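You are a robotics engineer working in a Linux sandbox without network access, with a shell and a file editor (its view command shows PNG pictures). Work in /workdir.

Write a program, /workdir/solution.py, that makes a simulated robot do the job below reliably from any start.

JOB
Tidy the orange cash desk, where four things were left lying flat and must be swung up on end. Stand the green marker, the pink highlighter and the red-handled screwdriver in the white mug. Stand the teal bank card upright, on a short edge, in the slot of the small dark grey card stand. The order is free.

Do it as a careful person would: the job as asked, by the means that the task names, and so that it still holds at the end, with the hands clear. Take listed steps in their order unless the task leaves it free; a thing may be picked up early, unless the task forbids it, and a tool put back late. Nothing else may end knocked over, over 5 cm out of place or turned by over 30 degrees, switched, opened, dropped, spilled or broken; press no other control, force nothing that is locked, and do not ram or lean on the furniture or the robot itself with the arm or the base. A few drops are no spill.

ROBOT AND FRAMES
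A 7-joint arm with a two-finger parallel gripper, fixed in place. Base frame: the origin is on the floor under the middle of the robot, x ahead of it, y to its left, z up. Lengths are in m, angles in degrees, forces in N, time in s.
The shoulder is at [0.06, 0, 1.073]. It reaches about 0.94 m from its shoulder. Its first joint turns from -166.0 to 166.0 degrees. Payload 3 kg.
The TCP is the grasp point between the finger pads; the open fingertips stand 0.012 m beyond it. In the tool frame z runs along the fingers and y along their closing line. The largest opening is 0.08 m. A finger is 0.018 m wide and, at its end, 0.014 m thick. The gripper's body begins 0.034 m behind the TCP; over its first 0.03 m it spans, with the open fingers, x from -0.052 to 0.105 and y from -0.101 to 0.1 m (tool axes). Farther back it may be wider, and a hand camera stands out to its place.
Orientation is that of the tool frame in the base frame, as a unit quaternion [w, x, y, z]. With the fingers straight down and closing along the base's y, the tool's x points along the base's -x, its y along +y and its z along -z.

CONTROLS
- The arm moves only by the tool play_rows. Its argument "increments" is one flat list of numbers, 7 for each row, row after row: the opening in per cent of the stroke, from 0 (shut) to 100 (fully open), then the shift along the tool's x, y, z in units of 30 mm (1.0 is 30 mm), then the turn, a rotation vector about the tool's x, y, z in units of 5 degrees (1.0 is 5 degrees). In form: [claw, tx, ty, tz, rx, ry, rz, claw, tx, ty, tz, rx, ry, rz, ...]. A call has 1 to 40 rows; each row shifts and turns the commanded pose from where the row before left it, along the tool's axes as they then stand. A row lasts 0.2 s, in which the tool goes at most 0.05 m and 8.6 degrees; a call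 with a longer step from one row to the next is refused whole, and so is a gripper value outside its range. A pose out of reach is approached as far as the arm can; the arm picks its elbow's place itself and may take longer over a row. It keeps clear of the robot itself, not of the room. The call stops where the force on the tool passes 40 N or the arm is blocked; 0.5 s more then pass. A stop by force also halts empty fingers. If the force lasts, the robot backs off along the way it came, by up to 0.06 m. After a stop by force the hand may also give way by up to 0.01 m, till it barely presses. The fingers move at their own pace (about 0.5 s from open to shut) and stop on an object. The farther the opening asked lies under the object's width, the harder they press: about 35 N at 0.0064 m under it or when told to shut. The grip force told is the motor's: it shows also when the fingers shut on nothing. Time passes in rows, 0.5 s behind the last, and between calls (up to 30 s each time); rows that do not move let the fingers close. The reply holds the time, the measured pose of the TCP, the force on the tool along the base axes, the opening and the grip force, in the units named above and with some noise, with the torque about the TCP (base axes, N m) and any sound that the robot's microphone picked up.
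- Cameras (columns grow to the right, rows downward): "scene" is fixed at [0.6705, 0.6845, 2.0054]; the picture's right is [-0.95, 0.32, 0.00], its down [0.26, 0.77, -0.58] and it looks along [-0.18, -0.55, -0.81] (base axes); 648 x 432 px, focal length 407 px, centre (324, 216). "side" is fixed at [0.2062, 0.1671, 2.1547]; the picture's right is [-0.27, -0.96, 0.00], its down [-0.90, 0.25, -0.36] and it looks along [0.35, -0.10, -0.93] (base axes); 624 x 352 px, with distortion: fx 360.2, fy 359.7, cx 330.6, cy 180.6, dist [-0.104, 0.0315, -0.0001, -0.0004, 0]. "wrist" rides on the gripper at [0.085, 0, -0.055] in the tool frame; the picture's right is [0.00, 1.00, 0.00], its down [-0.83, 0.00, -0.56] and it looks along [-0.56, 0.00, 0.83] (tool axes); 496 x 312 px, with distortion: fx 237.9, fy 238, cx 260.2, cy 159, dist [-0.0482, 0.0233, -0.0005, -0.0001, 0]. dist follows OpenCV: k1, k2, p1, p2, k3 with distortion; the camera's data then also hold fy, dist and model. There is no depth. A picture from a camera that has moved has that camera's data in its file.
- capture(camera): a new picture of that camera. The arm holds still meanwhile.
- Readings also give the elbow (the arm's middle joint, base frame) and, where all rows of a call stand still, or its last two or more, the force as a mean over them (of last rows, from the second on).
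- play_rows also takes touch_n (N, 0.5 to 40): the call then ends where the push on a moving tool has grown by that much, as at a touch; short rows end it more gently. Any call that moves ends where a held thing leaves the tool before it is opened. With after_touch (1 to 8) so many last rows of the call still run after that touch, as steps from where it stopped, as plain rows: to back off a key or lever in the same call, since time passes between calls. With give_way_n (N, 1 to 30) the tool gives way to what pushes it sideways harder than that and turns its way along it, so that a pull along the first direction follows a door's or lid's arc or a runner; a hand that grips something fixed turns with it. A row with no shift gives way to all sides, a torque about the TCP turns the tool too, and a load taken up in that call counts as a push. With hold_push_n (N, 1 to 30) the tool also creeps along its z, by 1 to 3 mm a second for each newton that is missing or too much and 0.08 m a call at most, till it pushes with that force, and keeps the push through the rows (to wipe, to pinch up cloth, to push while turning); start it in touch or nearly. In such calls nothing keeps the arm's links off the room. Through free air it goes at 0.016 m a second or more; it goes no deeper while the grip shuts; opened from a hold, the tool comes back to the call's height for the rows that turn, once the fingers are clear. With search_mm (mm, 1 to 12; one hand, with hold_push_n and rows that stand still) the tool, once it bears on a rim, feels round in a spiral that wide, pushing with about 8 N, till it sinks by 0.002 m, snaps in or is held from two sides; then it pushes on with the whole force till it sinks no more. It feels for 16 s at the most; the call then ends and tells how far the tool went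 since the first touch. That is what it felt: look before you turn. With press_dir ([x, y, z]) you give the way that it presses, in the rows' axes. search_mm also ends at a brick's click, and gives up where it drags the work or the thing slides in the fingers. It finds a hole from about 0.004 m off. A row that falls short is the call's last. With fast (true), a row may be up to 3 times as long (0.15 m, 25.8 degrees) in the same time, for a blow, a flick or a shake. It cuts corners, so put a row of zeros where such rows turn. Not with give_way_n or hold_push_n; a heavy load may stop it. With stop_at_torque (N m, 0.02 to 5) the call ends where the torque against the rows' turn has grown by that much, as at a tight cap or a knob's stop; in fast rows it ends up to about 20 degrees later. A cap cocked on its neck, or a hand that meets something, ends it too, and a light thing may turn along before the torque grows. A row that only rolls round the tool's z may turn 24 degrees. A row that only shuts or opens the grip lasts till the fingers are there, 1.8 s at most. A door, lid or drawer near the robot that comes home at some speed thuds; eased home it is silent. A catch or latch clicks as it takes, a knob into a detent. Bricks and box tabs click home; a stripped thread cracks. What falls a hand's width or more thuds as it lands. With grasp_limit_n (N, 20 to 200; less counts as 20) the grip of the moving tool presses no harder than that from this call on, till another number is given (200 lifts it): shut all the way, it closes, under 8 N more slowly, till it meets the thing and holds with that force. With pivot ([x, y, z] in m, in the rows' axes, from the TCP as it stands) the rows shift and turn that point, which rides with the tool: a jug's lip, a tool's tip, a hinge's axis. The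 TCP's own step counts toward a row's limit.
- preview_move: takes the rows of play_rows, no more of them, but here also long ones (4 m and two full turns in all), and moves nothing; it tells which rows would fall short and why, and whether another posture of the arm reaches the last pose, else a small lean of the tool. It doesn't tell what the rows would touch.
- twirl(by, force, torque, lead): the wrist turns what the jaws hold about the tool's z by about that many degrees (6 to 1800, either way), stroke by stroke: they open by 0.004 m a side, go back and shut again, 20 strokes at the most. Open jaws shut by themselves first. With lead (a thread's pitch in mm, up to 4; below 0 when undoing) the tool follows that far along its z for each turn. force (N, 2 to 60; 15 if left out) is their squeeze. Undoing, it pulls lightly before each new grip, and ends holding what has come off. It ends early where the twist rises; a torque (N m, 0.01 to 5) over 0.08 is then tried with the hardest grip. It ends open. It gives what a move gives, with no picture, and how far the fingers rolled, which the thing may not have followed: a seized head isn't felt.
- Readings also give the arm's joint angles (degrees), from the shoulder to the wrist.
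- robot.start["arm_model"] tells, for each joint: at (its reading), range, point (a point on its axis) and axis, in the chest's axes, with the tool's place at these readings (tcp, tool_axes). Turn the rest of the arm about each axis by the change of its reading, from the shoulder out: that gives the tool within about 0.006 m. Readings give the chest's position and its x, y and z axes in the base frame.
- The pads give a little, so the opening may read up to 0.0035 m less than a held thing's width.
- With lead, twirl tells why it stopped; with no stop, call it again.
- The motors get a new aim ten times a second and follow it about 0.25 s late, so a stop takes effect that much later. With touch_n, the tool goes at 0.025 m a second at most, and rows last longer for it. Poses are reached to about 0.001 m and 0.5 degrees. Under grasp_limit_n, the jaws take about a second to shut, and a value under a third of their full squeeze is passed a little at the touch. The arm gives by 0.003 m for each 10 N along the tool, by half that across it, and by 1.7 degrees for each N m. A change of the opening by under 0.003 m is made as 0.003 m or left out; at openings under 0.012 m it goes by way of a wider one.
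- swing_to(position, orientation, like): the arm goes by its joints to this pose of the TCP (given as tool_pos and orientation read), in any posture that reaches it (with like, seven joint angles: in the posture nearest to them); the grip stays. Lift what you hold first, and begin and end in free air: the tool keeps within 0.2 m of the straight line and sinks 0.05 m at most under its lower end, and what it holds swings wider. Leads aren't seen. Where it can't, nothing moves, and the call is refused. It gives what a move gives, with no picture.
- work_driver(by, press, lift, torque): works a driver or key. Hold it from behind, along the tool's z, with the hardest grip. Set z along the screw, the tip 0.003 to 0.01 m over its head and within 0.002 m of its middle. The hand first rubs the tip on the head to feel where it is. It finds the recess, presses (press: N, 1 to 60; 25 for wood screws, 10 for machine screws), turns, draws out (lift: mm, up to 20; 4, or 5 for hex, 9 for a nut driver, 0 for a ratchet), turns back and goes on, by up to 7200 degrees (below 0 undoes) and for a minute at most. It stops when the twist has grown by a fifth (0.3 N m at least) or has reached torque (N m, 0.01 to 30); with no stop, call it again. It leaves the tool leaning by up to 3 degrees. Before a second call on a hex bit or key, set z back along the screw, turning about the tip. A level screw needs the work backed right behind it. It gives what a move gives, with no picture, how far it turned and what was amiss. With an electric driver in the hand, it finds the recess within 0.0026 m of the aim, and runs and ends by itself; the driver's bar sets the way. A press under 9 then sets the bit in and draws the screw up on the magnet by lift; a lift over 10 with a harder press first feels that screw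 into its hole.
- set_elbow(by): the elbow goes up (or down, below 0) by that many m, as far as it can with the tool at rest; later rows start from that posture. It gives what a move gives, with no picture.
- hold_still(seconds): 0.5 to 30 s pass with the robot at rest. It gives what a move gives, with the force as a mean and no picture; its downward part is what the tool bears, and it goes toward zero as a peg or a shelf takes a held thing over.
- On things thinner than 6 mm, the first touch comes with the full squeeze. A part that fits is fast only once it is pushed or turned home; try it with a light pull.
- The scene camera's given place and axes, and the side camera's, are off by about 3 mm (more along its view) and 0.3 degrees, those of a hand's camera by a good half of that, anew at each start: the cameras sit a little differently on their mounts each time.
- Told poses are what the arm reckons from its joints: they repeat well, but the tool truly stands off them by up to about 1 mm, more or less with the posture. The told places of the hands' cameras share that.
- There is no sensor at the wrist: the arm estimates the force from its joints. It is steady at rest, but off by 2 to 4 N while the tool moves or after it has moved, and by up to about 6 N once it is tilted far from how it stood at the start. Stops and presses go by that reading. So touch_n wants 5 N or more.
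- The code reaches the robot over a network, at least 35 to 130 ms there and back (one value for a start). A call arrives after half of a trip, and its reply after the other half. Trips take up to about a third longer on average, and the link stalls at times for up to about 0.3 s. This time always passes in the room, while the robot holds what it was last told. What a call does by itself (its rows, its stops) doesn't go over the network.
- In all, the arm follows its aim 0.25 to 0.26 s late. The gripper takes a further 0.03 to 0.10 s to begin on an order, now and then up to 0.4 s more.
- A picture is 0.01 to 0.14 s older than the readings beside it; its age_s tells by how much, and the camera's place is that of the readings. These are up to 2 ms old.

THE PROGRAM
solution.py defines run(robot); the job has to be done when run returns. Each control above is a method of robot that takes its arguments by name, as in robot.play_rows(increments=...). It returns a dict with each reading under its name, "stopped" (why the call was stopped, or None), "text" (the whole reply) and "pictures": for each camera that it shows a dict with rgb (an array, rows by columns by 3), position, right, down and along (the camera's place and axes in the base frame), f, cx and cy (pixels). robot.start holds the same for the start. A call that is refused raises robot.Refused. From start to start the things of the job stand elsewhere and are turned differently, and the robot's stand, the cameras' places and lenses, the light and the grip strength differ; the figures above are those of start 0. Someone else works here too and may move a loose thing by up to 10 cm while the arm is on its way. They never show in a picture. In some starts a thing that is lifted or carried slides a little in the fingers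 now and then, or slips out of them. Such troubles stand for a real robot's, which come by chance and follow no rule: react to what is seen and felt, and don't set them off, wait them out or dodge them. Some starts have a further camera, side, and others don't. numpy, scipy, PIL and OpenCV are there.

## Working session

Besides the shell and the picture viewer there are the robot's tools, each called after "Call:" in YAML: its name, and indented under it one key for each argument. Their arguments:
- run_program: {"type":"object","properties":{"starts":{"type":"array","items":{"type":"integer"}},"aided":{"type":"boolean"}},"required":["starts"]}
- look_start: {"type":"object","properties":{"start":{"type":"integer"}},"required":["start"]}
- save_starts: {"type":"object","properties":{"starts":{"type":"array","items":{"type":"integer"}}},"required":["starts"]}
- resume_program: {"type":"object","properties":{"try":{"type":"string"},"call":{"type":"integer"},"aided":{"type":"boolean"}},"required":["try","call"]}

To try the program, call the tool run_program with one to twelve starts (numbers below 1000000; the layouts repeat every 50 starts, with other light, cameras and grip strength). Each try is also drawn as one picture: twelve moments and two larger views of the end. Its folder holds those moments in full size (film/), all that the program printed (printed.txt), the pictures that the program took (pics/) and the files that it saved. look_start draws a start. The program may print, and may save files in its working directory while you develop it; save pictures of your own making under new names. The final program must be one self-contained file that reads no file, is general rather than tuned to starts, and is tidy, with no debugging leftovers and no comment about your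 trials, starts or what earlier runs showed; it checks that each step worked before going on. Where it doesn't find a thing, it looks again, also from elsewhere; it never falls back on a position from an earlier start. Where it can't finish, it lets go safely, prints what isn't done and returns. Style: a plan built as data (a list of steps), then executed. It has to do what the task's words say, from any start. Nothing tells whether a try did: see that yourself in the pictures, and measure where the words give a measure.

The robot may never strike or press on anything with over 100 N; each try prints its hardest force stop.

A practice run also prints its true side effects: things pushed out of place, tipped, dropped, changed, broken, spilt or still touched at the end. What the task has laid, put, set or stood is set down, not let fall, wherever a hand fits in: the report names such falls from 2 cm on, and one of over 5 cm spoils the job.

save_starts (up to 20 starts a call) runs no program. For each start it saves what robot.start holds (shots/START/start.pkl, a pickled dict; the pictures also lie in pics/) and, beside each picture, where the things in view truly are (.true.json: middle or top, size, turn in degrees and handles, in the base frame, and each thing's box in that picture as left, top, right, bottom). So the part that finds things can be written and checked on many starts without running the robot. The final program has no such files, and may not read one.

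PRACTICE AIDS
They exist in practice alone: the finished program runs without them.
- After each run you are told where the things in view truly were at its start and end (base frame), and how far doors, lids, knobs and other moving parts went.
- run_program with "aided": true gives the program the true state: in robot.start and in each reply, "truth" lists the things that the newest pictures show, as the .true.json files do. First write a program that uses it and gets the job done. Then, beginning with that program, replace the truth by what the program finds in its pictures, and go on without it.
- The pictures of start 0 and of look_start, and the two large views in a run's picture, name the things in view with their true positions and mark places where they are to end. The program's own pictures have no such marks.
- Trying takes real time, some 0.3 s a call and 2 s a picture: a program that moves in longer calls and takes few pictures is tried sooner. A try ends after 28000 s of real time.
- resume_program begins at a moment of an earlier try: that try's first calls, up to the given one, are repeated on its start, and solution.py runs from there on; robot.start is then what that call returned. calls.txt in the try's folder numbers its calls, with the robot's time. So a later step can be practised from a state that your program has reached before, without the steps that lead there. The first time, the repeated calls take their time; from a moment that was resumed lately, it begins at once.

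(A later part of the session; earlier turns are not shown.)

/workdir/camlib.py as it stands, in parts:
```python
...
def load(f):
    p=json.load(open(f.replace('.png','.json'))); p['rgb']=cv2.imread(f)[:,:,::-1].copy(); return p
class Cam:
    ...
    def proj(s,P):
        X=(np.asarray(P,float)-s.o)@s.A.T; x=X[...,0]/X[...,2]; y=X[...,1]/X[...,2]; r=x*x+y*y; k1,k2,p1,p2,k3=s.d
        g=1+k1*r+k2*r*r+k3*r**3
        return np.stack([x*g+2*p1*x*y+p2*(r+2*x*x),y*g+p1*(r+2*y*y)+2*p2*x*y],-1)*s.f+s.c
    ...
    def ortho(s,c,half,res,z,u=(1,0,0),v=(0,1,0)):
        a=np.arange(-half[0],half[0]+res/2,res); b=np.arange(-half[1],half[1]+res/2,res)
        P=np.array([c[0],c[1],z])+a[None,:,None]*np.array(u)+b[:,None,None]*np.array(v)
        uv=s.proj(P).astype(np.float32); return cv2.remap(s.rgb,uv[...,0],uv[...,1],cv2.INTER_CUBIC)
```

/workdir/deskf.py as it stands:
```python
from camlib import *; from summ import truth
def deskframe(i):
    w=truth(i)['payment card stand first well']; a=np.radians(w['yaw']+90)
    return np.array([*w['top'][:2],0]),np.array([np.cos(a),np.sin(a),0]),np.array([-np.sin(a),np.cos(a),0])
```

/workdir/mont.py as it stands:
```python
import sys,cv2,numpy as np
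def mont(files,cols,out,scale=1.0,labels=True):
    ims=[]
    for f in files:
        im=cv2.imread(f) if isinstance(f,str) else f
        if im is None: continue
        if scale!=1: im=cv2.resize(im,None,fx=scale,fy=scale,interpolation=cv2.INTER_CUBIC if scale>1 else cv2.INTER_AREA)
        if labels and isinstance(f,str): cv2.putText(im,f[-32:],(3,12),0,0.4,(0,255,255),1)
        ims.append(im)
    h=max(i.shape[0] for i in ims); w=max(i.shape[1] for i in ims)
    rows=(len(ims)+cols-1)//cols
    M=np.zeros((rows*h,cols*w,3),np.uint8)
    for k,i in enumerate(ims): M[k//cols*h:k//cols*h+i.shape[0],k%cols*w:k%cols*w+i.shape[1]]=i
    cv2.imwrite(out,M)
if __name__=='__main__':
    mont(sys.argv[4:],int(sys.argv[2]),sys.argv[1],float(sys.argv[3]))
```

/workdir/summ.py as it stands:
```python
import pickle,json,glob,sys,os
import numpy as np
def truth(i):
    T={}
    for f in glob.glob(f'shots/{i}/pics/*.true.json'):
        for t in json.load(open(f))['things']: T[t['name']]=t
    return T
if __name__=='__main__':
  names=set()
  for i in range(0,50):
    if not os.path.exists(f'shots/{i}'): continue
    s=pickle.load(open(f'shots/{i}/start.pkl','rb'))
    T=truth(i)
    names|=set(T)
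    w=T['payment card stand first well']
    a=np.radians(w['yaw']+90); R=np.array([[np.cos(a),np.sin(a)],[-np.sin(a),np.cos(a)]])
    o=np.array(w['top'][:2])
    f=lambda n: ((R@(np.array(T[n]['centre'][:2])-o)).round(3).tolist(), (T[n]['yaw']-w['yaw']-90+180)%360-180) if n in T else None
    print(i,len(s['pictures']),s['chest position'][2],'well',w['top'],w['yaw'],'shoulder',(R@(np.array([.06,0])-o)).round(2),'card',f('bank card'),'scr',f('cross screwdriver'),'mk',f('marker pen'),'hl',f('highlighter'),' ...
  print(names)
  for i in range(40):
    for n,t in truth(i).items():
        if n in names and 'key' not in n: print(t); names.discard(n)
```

View /workdir/start0/pics/000_scene.png

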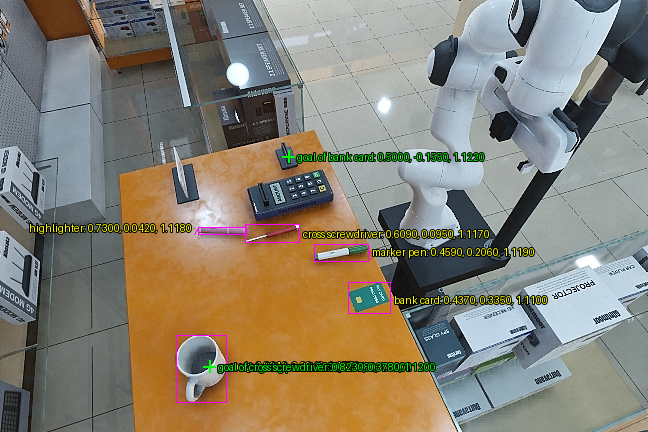

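```bash
cd /workdir && python3 summ.py | head -40 | cut -c1-230 && python3 mont.py v/m.png 2 1 shots/3/pics/000_scene.png shots/3/pics/000_side.png shots/3/pics/000_wrist.png shots/2/pics/000_scene.png && cat shots/0/pics/000_scene.true.json | python3 -c "
import json,sys
for t in json.load(sys.stdin)['things']:
    if 'key' not in t['name']: print(t)"
```

```text
0 3 1.073 well [0.5, -0.155, 1.122] -90.0 shoulder [-0.44  0.16] card ([-0.063, 0.49], -90.0) scr ([0.109, 0.25], -90.0) mk ([-0.041, 0.361], 174.0) hl ([0.23, 0.197], 160.0) mug ([0.331, 0.549], 65.0)
1 3 1.073 well [0.428, 0.209, 1.122] -45.0 shoulder [-0.41  0.11] card ([-0.063, 0.49], -90.0) scr ([0.108, 0.25], -90.0) mk ([-0.049, 0.421], -2.0) hl ([0.254, 0.175], -90.0) mug ([0.351, 0.499], 75.0)
2 3 1.073 well [0.428, 0.209, 1.122] -45.0 shoulder [-0.41  0.11] card ([-0.063, 0.49], -90.0) scr ([0.108, 0.25], -90.0) mk ([0.194, 0.399], -42.0) hl ([0.267, 0.272], 80.0) mug ([0.315, 0.557], 47.0)
3 3 1.0731 well [0.5, -0.105, 1.122] -90.0 shoulder [-0.44  0.1 ] card ([-0.063, 0.49], -90.0) scr ([0.109, 0.25], -90.0) mk ([-0.071, 0.329], 42.0) hl ([0.034, 0.554], -138.0) mug ([0.179, 0.661], 53.0)
4 3 1.073 well [0.45, -0.105, 1.122] -90.0 shoulder [-0.39  0.1 ] card ([-0.063, 0.49], -90.0) scr ([0.109, 0.25], -90.0) mk ([-0.075, 0.395], 40.0) hl ([0.039, 0.468], 97.0) mug ([0.223, 0.472], 162.0)
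5 3 1.0731 well [0.209, -0.428, 1.122] -135.0 shoulder [-0.41  0.2 ] card ([-0.063, 0.49], -90.0) scr ([0.108, 0.25], -90.0) mk ([-0.033, 0.383], 93.0) hl ([0.123, 0.379], 173.0) mug ([0.398, 0.462], 75.0)
6 3 1.0729 well [0.55, -0.055, 1.122] -90.0 shoulder [-0.49  0.06] card ([-0.063, 0.49], -90.0) scr ([0.109, 0.25], -90.0) mk ([-0.046, 0.335], -2.0) hl ([0.171, 0.484], 117.0) mug ([0.194, 0.34], 83.0)
7 3 1.073 well [0.45, -0.155, 1.122] -90.0 shoulder [-0.39  0.16] card ([-0.063, 0.49], -90.0) scr ([0.109, 0.25], -90.0) mk ([-0.075, 0.411], 35.0) hl ([0.256, 0.257], 101.0) mug ([0.297, 0.413], -15.0)
8 3 1.0731 well [0.45, -0.105, 1.122] -90.0 shoulder [-0.39  0.1 ] card ([-0.063, 0.49], -90.0) scr ([0.109, 0.25], -90.0) mk ([0.193, 0.334], -146.0) hl ([-0.004, 0.373], -53.0) mug ([0.217, 0.524], 152.0)
9 3 1.073 well [0.428, 0.209, 1.122] -45.0 shoulder [-0.41  0.11] card ([-0.063, 0.49], -90.0) scr ([0.108, 0.25], -90.0) mk ([0.079, 0.484], -160.0) hl ([0.283, 0.242], 24.0) mug ([0.298, 0.556], -105.0)
10 3 1.0729 well [0.5, -0.105, 1.122] -90.0 shoulder [-0.44  0.1 ] card ([-0.063, 0.49], -90.0) scr ([0.109, 0.25], -90.0) mk ([0.014, 0.515], 74.0) hl ([0.243, 0.172], -153.0) mug ([0.319, 0.501], 57.0)
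11 3 1.073 well [0.45, -0.155, 1.122] -90.0 shoulder [-0.39  0.16] card ([-0.063, 0.49], -90.0) scr ([0.109, 0.25], -90.0) mk ([0.07, 0.566], 17.0) hl ([0.082, 0.363], -129.0) mug ([0.286, 0.413], -26.0)
12 3 1.0729 well [0.45, -0.105, 1.122] -90.0 shoulder [-0.39  0.1 ] card ([-0.063, 0.49], -90.0) scr ([0.109, 0.25], -90.0) mk ([0.056, 0.35], -143.0) hl ([0.285, 0.221], 74.0) mug ([0.21, 0.404], 116.0)
13 3 1.0731 well [0.5, -0.105, 1.122] -90.0 shoulder [-0.44  0.1 ] card ([-0.063, 0.49], -90.0) scr ([0.109, 0.25], -90.0) mk ([0.019, 0.355], 100.0) hl ([0.24, 0.488], -125.0) mug ([0.048, 0.506], 127.0)
14 3 1.073 well [0.45, -0.155, 1.122] -90.0 shoulder [-0.39  0.16] card ([-0.063, 0.49], -90.0) scr ([0.109, 0.25], -90.0) mk ([0.059, 0.487], 163.0) hl ([0.251, 0.277], -110.0) mug ([0.099, 0.656], -156.0)
15 3 1.0729 well [0.209, -0.428, 1.122] -135.0 shoulder [-0.41  0.2 ] card ([-0.063, 0.49], -90.0) scr ([0.108, 0.25], -90.0) mk ([0.015, 0.375], 177.0) hl ([0.267, 0.244], -102.0) mug ([0.352, 0.528], -175.0)
16 3 1.0732 well [0.5, -0.105, 1.122] -90.0 shoulder [-0.44  0.1 ] card ([-0.063, 0.49], -90.0) scr ([0.109, 0.25], -90.0) mk ([0.013, 0.382], 110.0) hl ([0.314, 0.309], -104.0) mug ([0.305, 0.497], -41.0)
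17 3 1.0729 well [0.5, -0.105, 1.122] -90.0 shoulder [-0.44  0.1 ] card ([-0.063, 0.49], -90.0) scr ([0.109, 0.25], -90.0) mk ([-0.051, 0.402], -22.0) hl ([0.325, 0.303], -101.0) mug ([0.158, 0.381], 32.0)
18 3 1.0729 well [0.45, -0.105, 1.122] -90.0 shoulder [-0.39  0.1 ] card ([-0.063, 0.49], -90.0) scr ([0.109, 0.25], -90.0) mk ([0.209, 0.356], 177.0) hl ([0.261, 0.253], -147.0) mug ([0.172, 0.604], 103.0)
19 3 1.073 well [0.5, -0.055, 1.122] -90.0 shoulder [-0.44  0.06] card ([-0.063, 0.49], -90.0) scr ([0.109, 0.25], -90.0) mk ([-0.037, 0.335], -74.0) hl ([0.198, 0.453], -118.0) mug ([-0.001, 0.618], -88.0)
20 3 1.073 well [0.5, -0.105, 1.122] -90.0 shoulder [-0.44  0.1 ] card ([-0.063, 0.49], -90.0) scr ([0.109, 0.25], -90.0) mk ([-0.006, 0.396], 158.0) hl ([0.155, 0.41], -31.0) mug ([0.295, 0.422], -162.0)
21 3 1.0732 well [0.45, -0.155, 1.122] -90.0 shoulder [-0.39  0.16] card ([-0.063, 0.49], -90.0) scr ([0.109, 0.25], -90.0) mk ([0.017, 0.368], 79.0) hl ([0.061, 0.524], 92.0) mug ([0.219, 0.438], 61.0)
22 3 1.0731 well [0.5, -0.105, 1.122] -90.0 shoulder [-0.44  0.1 ] card ([-0.063, 0.49], -90.0) scr ([0.109, 0.25], -90.0) mk ([-0.027, 0.397], -62.0) hl ([0.16, 0.408], 108.0) mug ([0.198, 0.619], -146.0)
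23 3 1.073 well [0.55, -0.155, 1.122] -90.0 shoulder [-0.49  0.16] card ([-0.063, 0.49], -90.0) scr ([0.109, 0.25], -90.0) mk ([0.133, 0.455], 0.0) hl ([0.172, 0.355], -173.0) mug ([0.249, 0.592], 153.0)
24 3 1.0731 well [0.209, -0.428, 1.122] -135.0 shoulder [-0.41  0.2 ] card ([-0.063, 0.49], -90.0) scr ([0.108, 0.25], -90.0) mk ([-0.048, 0.328], 93.0) hl ([0.132, 0.378], 160.0) mug ([0.276, 0.651], -4.0)
25 3 1.0731 well [0.5, -0.155, 1.122] -90.0 shoulder [-0.44  0.16] card ([-0.063, 0.49], -90.0) scr ([0.109, 0.25], -90.0) mk ([0.108, 0.515], 134.0) hl ([0.19, 0.32], 173.0) mug ([0.319, 0.449], 152.0)
26 3 1.073 well [0.45, -0.055, 1.122] -90.0 shoulder [-0.39  0.06] card ([-0.063, 0.49], -90.0) scr ([0.109, 0.25], -90.0) mk ([-0.037, 0.348], -169.0) hl ([0.329, 0.356], -163.0) mug ([0.256, 0.634], 85.0)
27 3 1.073 well [0.45, -0.155, 1.122] -90.0 shoulder [-0.39  0.16] card ([-0.063, 0.49], -90.0) scr ([0.109, 0.25], -90.0) mk ([-0.07, 0.287], -26.0) hl ([0.284, 0.27], 131.0) mug ([0.358, 0.518], 98.0)
28 3 1.0728 well [0.5, -0.155, 1.122] -90.0 shoulder [-0.44  0.16] card ([-0.063, 0.49], -90.0) scr ([0.109, 0.25], -90.0) mk ([-0.054, 0.383], 137.0) hl ([0.028, 0.568], 2.0) mug ([0.122, 0.393], 9.0)
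29 3 1.073 well [0.45, -0.155, 1.122] -90.0 shoulder [-0.39  0.16] card ([-0.063, 0.49], -90.0) scr ([0.109, 0.25], -90.0) mk ([-0.041, 0.321], -73.0) hl ([0.054, 0.333], -123.0) mug ([0.219, 0.466], 112.0)
30 3 1.0731 well [0.55, -0.105, 1.122] -90.0 shoulder [-0.49  0.1 ] card ([-0.063, 0.49], -90.0) scr ([0.109, 0.25], -90.0) mk ([0.134, 0.454], 89.0) hl ([0.167, 0.296], -179.0) mug ([0.245, 0.44], -140.0)
31 3 1.0731 well [0.5, -0.155, 1.122] -90.0 shoulder [-0.44  0.16] card ([-0.063, 0.49], -90.0) scr ([0.109, 0.25], -90.0) mk ([-0.018, 0.381], 75.0) hl ([0.128, 0.325], -155.0) mug ([0.222, 0.467], -125.0)
32 3 1.0729 well [0.5, -0.105, 1.122] -90.0 shoulder [-0.44  0.1 ] card ([-0.063, 0.49], -90.0) scr ([0.109, 0.25], -90.0) mk ([0.144, 0.347], -154.0) hl ([0.069, 0.471], -91.0) mug ([0.158, 0.667], 99.0)
33 3 1.0728 well [0.55, -0.105, 1.122] -90.0 shoulder [-0.49  0.1 ] card ([-0.063, 0.49], -90.0) scr ([0.109, 0.25], -90.0) mk ([0.045, 0.445], -89.0) hl ([0.146, 0.513], -94.0) mug ([0.233, 0.645], 69.0)
34 3 1.073 well [0.55, -0.105, 1.122] -90.0 shoulder [-0.49  0.1 ] card ([-0.063, 0.49], -90.0) scr ([0.109, 0.25], -90.0) mk ([0.043, 0.56], 121.0) hl ([-0.05, 0.393], 152.0) mug ([0.283, 0.419], -61.0)
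35 3 1.0731 well [0.5, -0.155, 1.122] -90.0 shoulder [-0.44  0.16] card ([-0.063, 0.49], -90.0) scr ([0.109, 0.25], -90.0) mk ([-0.033, 0.404], -141.0) hl ([0.232, 0.325], -173.0) mug ([0.158, 0.635], -176.0)
36 3 1.0729 well [0.209, -0.428, 1.122] -135.0 shoulder [-0.41  0.2 ] card ([-0.063, 0.49], -90.0) scr ([0.108, 0.25], -90.0) mk ([0.038, 0.464], -44.0) hl ([0.256, 0.444], 33.0) mug ([0.4, 0.538], 56.0)
37 3 1.0731 well [0.45, -0.055, 1.122] -90.0 shoulder [-0.39  0.06] card ([-0.063, 0.49], -90.0) scr ([0.109, 0.25], -90.0) mk ([0.123, 0.389], -92.0) hl ([0.194, 0.435], 117.0) mug ([0.098, 0.629], -67.0)
38 3 1.073 well [0.5, -0.105, 1.122] -90.0 shoulder [-0.44  0.1 ] card ([-0.063, 0.49], -90.0) scr ([0.109, 0.25], -90.0) mk ([-0.055, 0.299], -46.0) hl ([0.268, 0.342], 131.0) mug ([0.059, 0.673], 20.0)
39 3 1.0732 well [0.5, -0.105, 1.122] -90.0 shoulder [-0.44  0.1 ] card ([-0.063, 0.49], -90.0) scr ([0.109, 0.25], -90.0) mk ([-0.002, 0.371], -170.0) hl ([0.132, 0.33], 46.0) mug ([0.229, 0.652], -115.0)
{'name': 'marker pen', 'centre': [0.459, 0.206, 1.119], 'size': [0.135, 0.02, 0.018], 'yaw': 174.0, 'tilt': 0, 'foot_top_z': [1.11, 1.128], 'box': [314, 244, 368, 261]}
{'name': 'mug', 'centre': [0.831, 0.394, 1.157], 'size': [0.116, 0.078, 0.095], 'yaw': 65.0, 'tilt': 0, 'foot_top_z': [1.11, 1.205], 'handles': [[0.854, 0.443, 1.165]], 'box': [176, 335, 226, 402]}
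{'name': 'highlighter', 'centre': [0.73, 0.042, 1.118], 'size': [0.122, 0.017, 0.017], 'yaw': 160.0, 'tilt': 0, 'foot_top_z': [1.11, 1.127], 'box': [198, 227, 246, 234]}
{'name': 'cross screwdriver', 'centre': [0.609, 0.095, 1.117], 'size': [0.015, 0.015, 0.143], 'yaw': -90.0, 'tilt': 90, 'foot_top_z': [1.109, 1.125], 'box': [245, 224, 299, 242]}
{'name': 'bank card', 'centre': [0.437, 0.335, 1.11], 'size': [0.054, 0.001, 0.086], 'yaw': -90.0, 'tilt': 90, 'foot_top_z': [1.11, 1.111], 'box': [348, 282, 390, 313]}
{'name': 'payment card stand first well', 'top': [0.5, -0.155, 1.122], 'size': [0.056, 0.003], 'yaw': -90.0}
```

View /workdir/v/m.png

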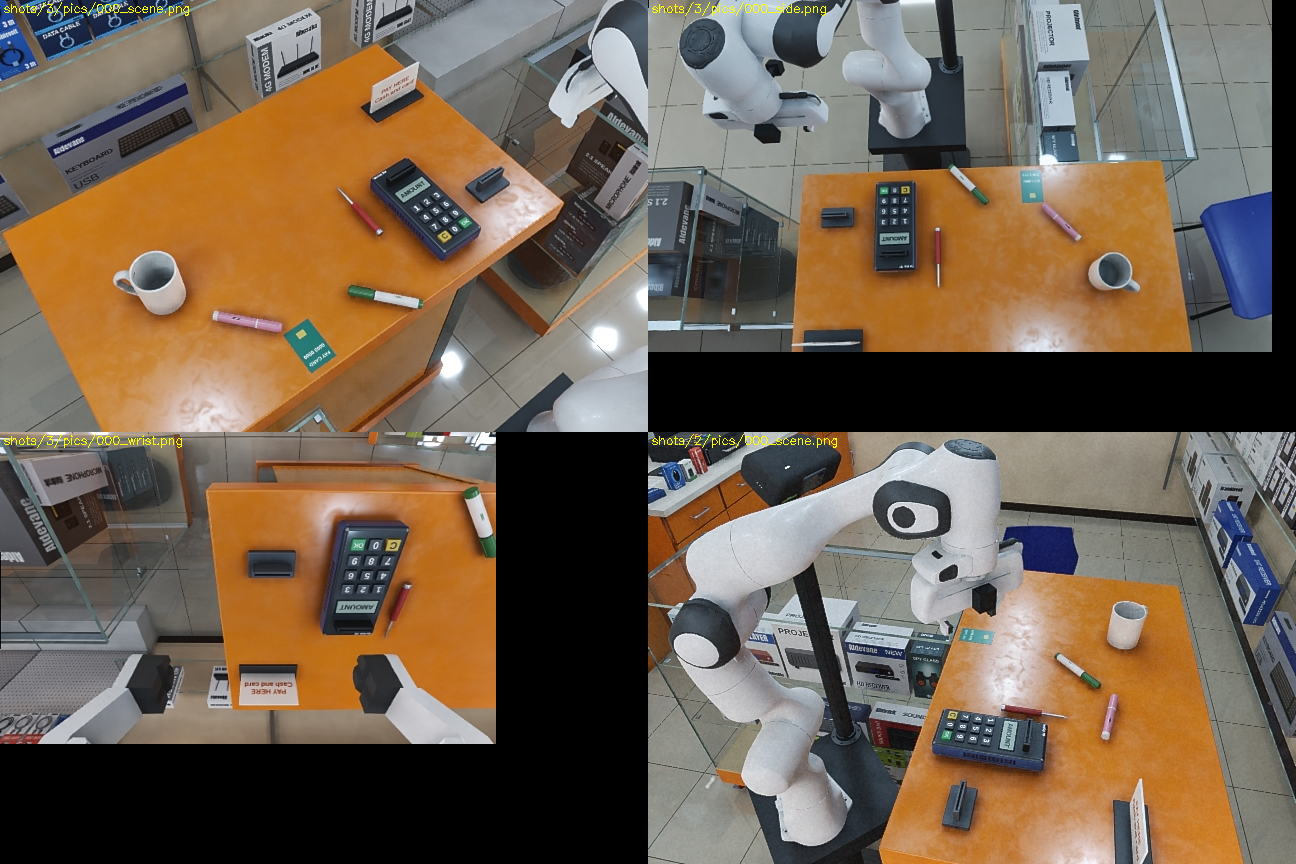

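```bash
cd /workdir && python3 -c "
from summ import *
from deskf import *
T=truth(3); o,u,v=deskframe(3)
for n,t in T.items():
    c=np.array(t.get('centre',t.get('top')))-o
    print(n,round(c@u,3),round(c@v,3),c[2],t['size'],t.get('yaw'),t.get('foot_top_z'))
"; ls runs; ls runs/009_start*/ runs/009_start*/pics | head -40; python3 - <<'E'
import sys; sys.path.insert(0,'/workdir')
from deskf import *
from mont import mont
ims=[]
for i,c in ((3,'wrist'),(2,'scene'),(3,'scene')):
    o,u,v=deskframe(i); C=Cam(load(f'/workdir/shots/{i}/pics/000_{c}.png'))
    uv=C.proj(o+0.03*u+0.15*v+[0,0,1.14]).astype(int)
    ims.append(cv2.resize(C.rgb[max(0,uv[1]-75):uv[1]+75,uv[0]-80:uv[0]+80,::-1],None,fx=3,fy=3,interpolation=cv2.INTER_CUBIC))
mont(ims,3,'/workdir/v/m.png')
E
```

```text
marker pen -0.071 0.329 1.119 [0.135, 0.02, 0.018] 42.0 [1.11, 1.128]
mug 0.179 0.661 1.157 [0.116, 0.078, 0.095] 53.0 [1.11, 1.205]
highlighter 0.034 0.554 1.118 [0.122, 0.017, 0.017] -138.0 [1.11, 1.127]
cross screwdriver 0.109 0.25 1.117 [0.015, 0.015, 0.143] -90.0 [1.109, 1.125]
bank card -0.063 0.49 1.11 [0.054, 0.001, 0.086] -90.0 [1.11, 1.111]
payment card stand first well 0.0 0.0 1.122 [0.056, 0.003] -90.0 None
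003_start0
004_start0
005_start0
006_start0
007_start16
008_start16
009_start16
runs/009_start16/:
calls.txt
film
film.png
out.txt
pics
printed.txt
solution.py

runs/009_start16/pics:
000_scene.json
000_scene.png
000_side.json
000_side.png
000_wrist.json
000_wrist.png
004_side.json
004_side.png
016_wrist.json
016_wrist.png
022_wrist.json
022_wrist.png
028_wrist.json
028_wrist.png
037_wrist.json
037_wrist.png
044_wrist.json
044_wrist.png
051_wrist.json
051_wrist.png
058_wrist.json
058_wrist.png
065_wrist.json
065_wrist.png
072_wrist.json
072_wrist.pngTraceback (most recent call last):
  File "<string>", line 7, in <module>
    print(n,round(c@u,3),round(c@v,3),c[2],t['size'],t.get('yaw'),t.get('foot_top_z'))
                                           ~^^^^^^^^
KeyError: 'size'
```

View /workdir/v/m.png

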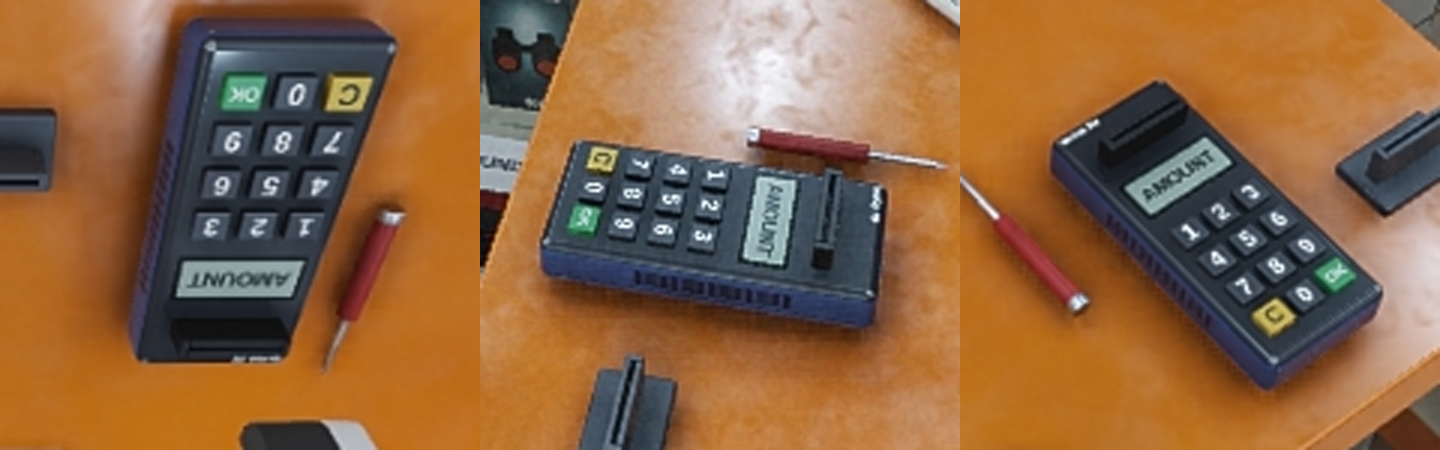

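```bash
cd /workdir && python3 -c "
from summ import *
from deskf import *
T=truth(3); o,u,v=deskframe(3)
for n,t in list(T.items())[6:]:
    print(t)
from mont import mont
ims=[]
for z in (1.145,1.15):
  for i,c in ((3,'wrist'),(2,'scene'),(3,'scene')):
    o,u,v=deskframe(i); C=Cam(load(f'/workdir/shots/{i}/pics/000_{c}.png'))
    im=C.ortho(o+0.03*u+0.15*v,(0.125,0.065),0.0005,z,u,-v)[:,:,::-1].copy()
    cv2.rectangle(im,(30,30),(470,230),(0,255,255),1)
    for x in (0.05,0.08): cv2.line(im,(int((x+0.095)/0.0005),0),(int((x+0.095)/0.0005),260),(0,0,255),1)
    cv2.line(im,(0,130),(500,130),(0,0,255),1)
    ims.append(im)
mont(ims,3,'/workdir/v/m.png')
"
```

```text
{'name': 'card terminal enter key', 'centre': [0.447, 0.019, 1.153], 'handles': [[0.447, 0.019, 1.156]], 'moves': 'slides', 'axis': [0.0, 0.0, -1.0], 'now': -0.0, 'shut_open': [0.0, 0.003], 'box': [458, 217, 472, 229]}
{'name': 'card terminal nine key', 'centre': [0.473, 0.019, 1.153], 'handles': [[0.473, 0.019, 1.156]], 'moves': 'slides', 'axis': [0.0, 0.0, -1.0], 'now': -0.0, 'shut_open': [0.0, 0.003], 'box': [448, 208, 462, 220]}
{'name': 'payment card stand', 'centre': [0.5, -0.105, 1.131], 'size': [0.08, 0.05, 0.042], 'yaw': -90.0, 'tilt': 0, 'foot_top_z': [1.11, 1.152], 'box': [465, 166, 510, 204]}
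{'name': 'card terminal zero key', 'centre': [0.447, 0.045, 1.153], 'handles': [[0.447, 0.045, 1.156]], 'moves': 'slides', 'axis': [0.0, 0.0, -1.0], 'now': -0.0, 'shut_open': [0.0, 0.003], 'box': [448, 224, 462, 236]}
{'name': 'card terminal six key', 'centre': [0.499, 0.019, 1.153], 'handles': [[0.499, 0.019, 1.156]], 'moves': 'slides', 'axis': [0.0, 0.0, -1.0], 'now': -0.0, 'shut_open': [0.0, 0.003], 'box': [439, 199, 453, 211]}
{'name': 'card terminal eight key', 'centre': [0.473, 0.045, 1.153], 'handles': [[0.473, 0.045, 1.156]], 'moves': 'slides', 'axis': [0.0, 0.0, -1.0], 'now': -0.0, 'shut_open': [0.0, 0.003], 'box': [438, 215, 452, 227]}
{'name': 'card terminal three key', 'centre': [0.525, 0.019, 1.153], 'handles': [[0.525, 0.019, 1.156]], 'moves': 'slides', 'axis': [0.0, 0.0, -1.0], 'now': -0.0, 'shut_open': [0.0, 0.003], 'box': [430, 190, 443, 202]}
{'name': 'card terminal five key', 'centre': [0.499, 0.045, 1.153], 'handles': [[0.499, 0.045, 1.156]], 'moves': 'slides', 'axis': [0.0, 0.0, -1.0], 'now': -0.0, 'shut_open': [0.0, 0.003], 'box': [429, 205, 443, 218]}
{'name': 'card terminal clear key', 'centre': [0.447, 0.071, 1.153], 'handles': [[0.447, 0.071, 1.156]], 'moves': 'slides', 'axis': [0.0, 0.0, -1.0], 'now': -0.0, 'shut_open': [0.0, 0.003], 'box': [437, 231, 451, 243]}
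{'name': 'card terminal seven key', 'centre': [0.473, 0.071, 1.153], 'handles': [[0.473, 0.071, 1.156]], 'moves': 'slides', 'axis': [0.0, 0.0, -1.0], 'now': -0.0, 'shut_open': [0.0, 0.003], 'box': [428, 221, 442, 234]}
```

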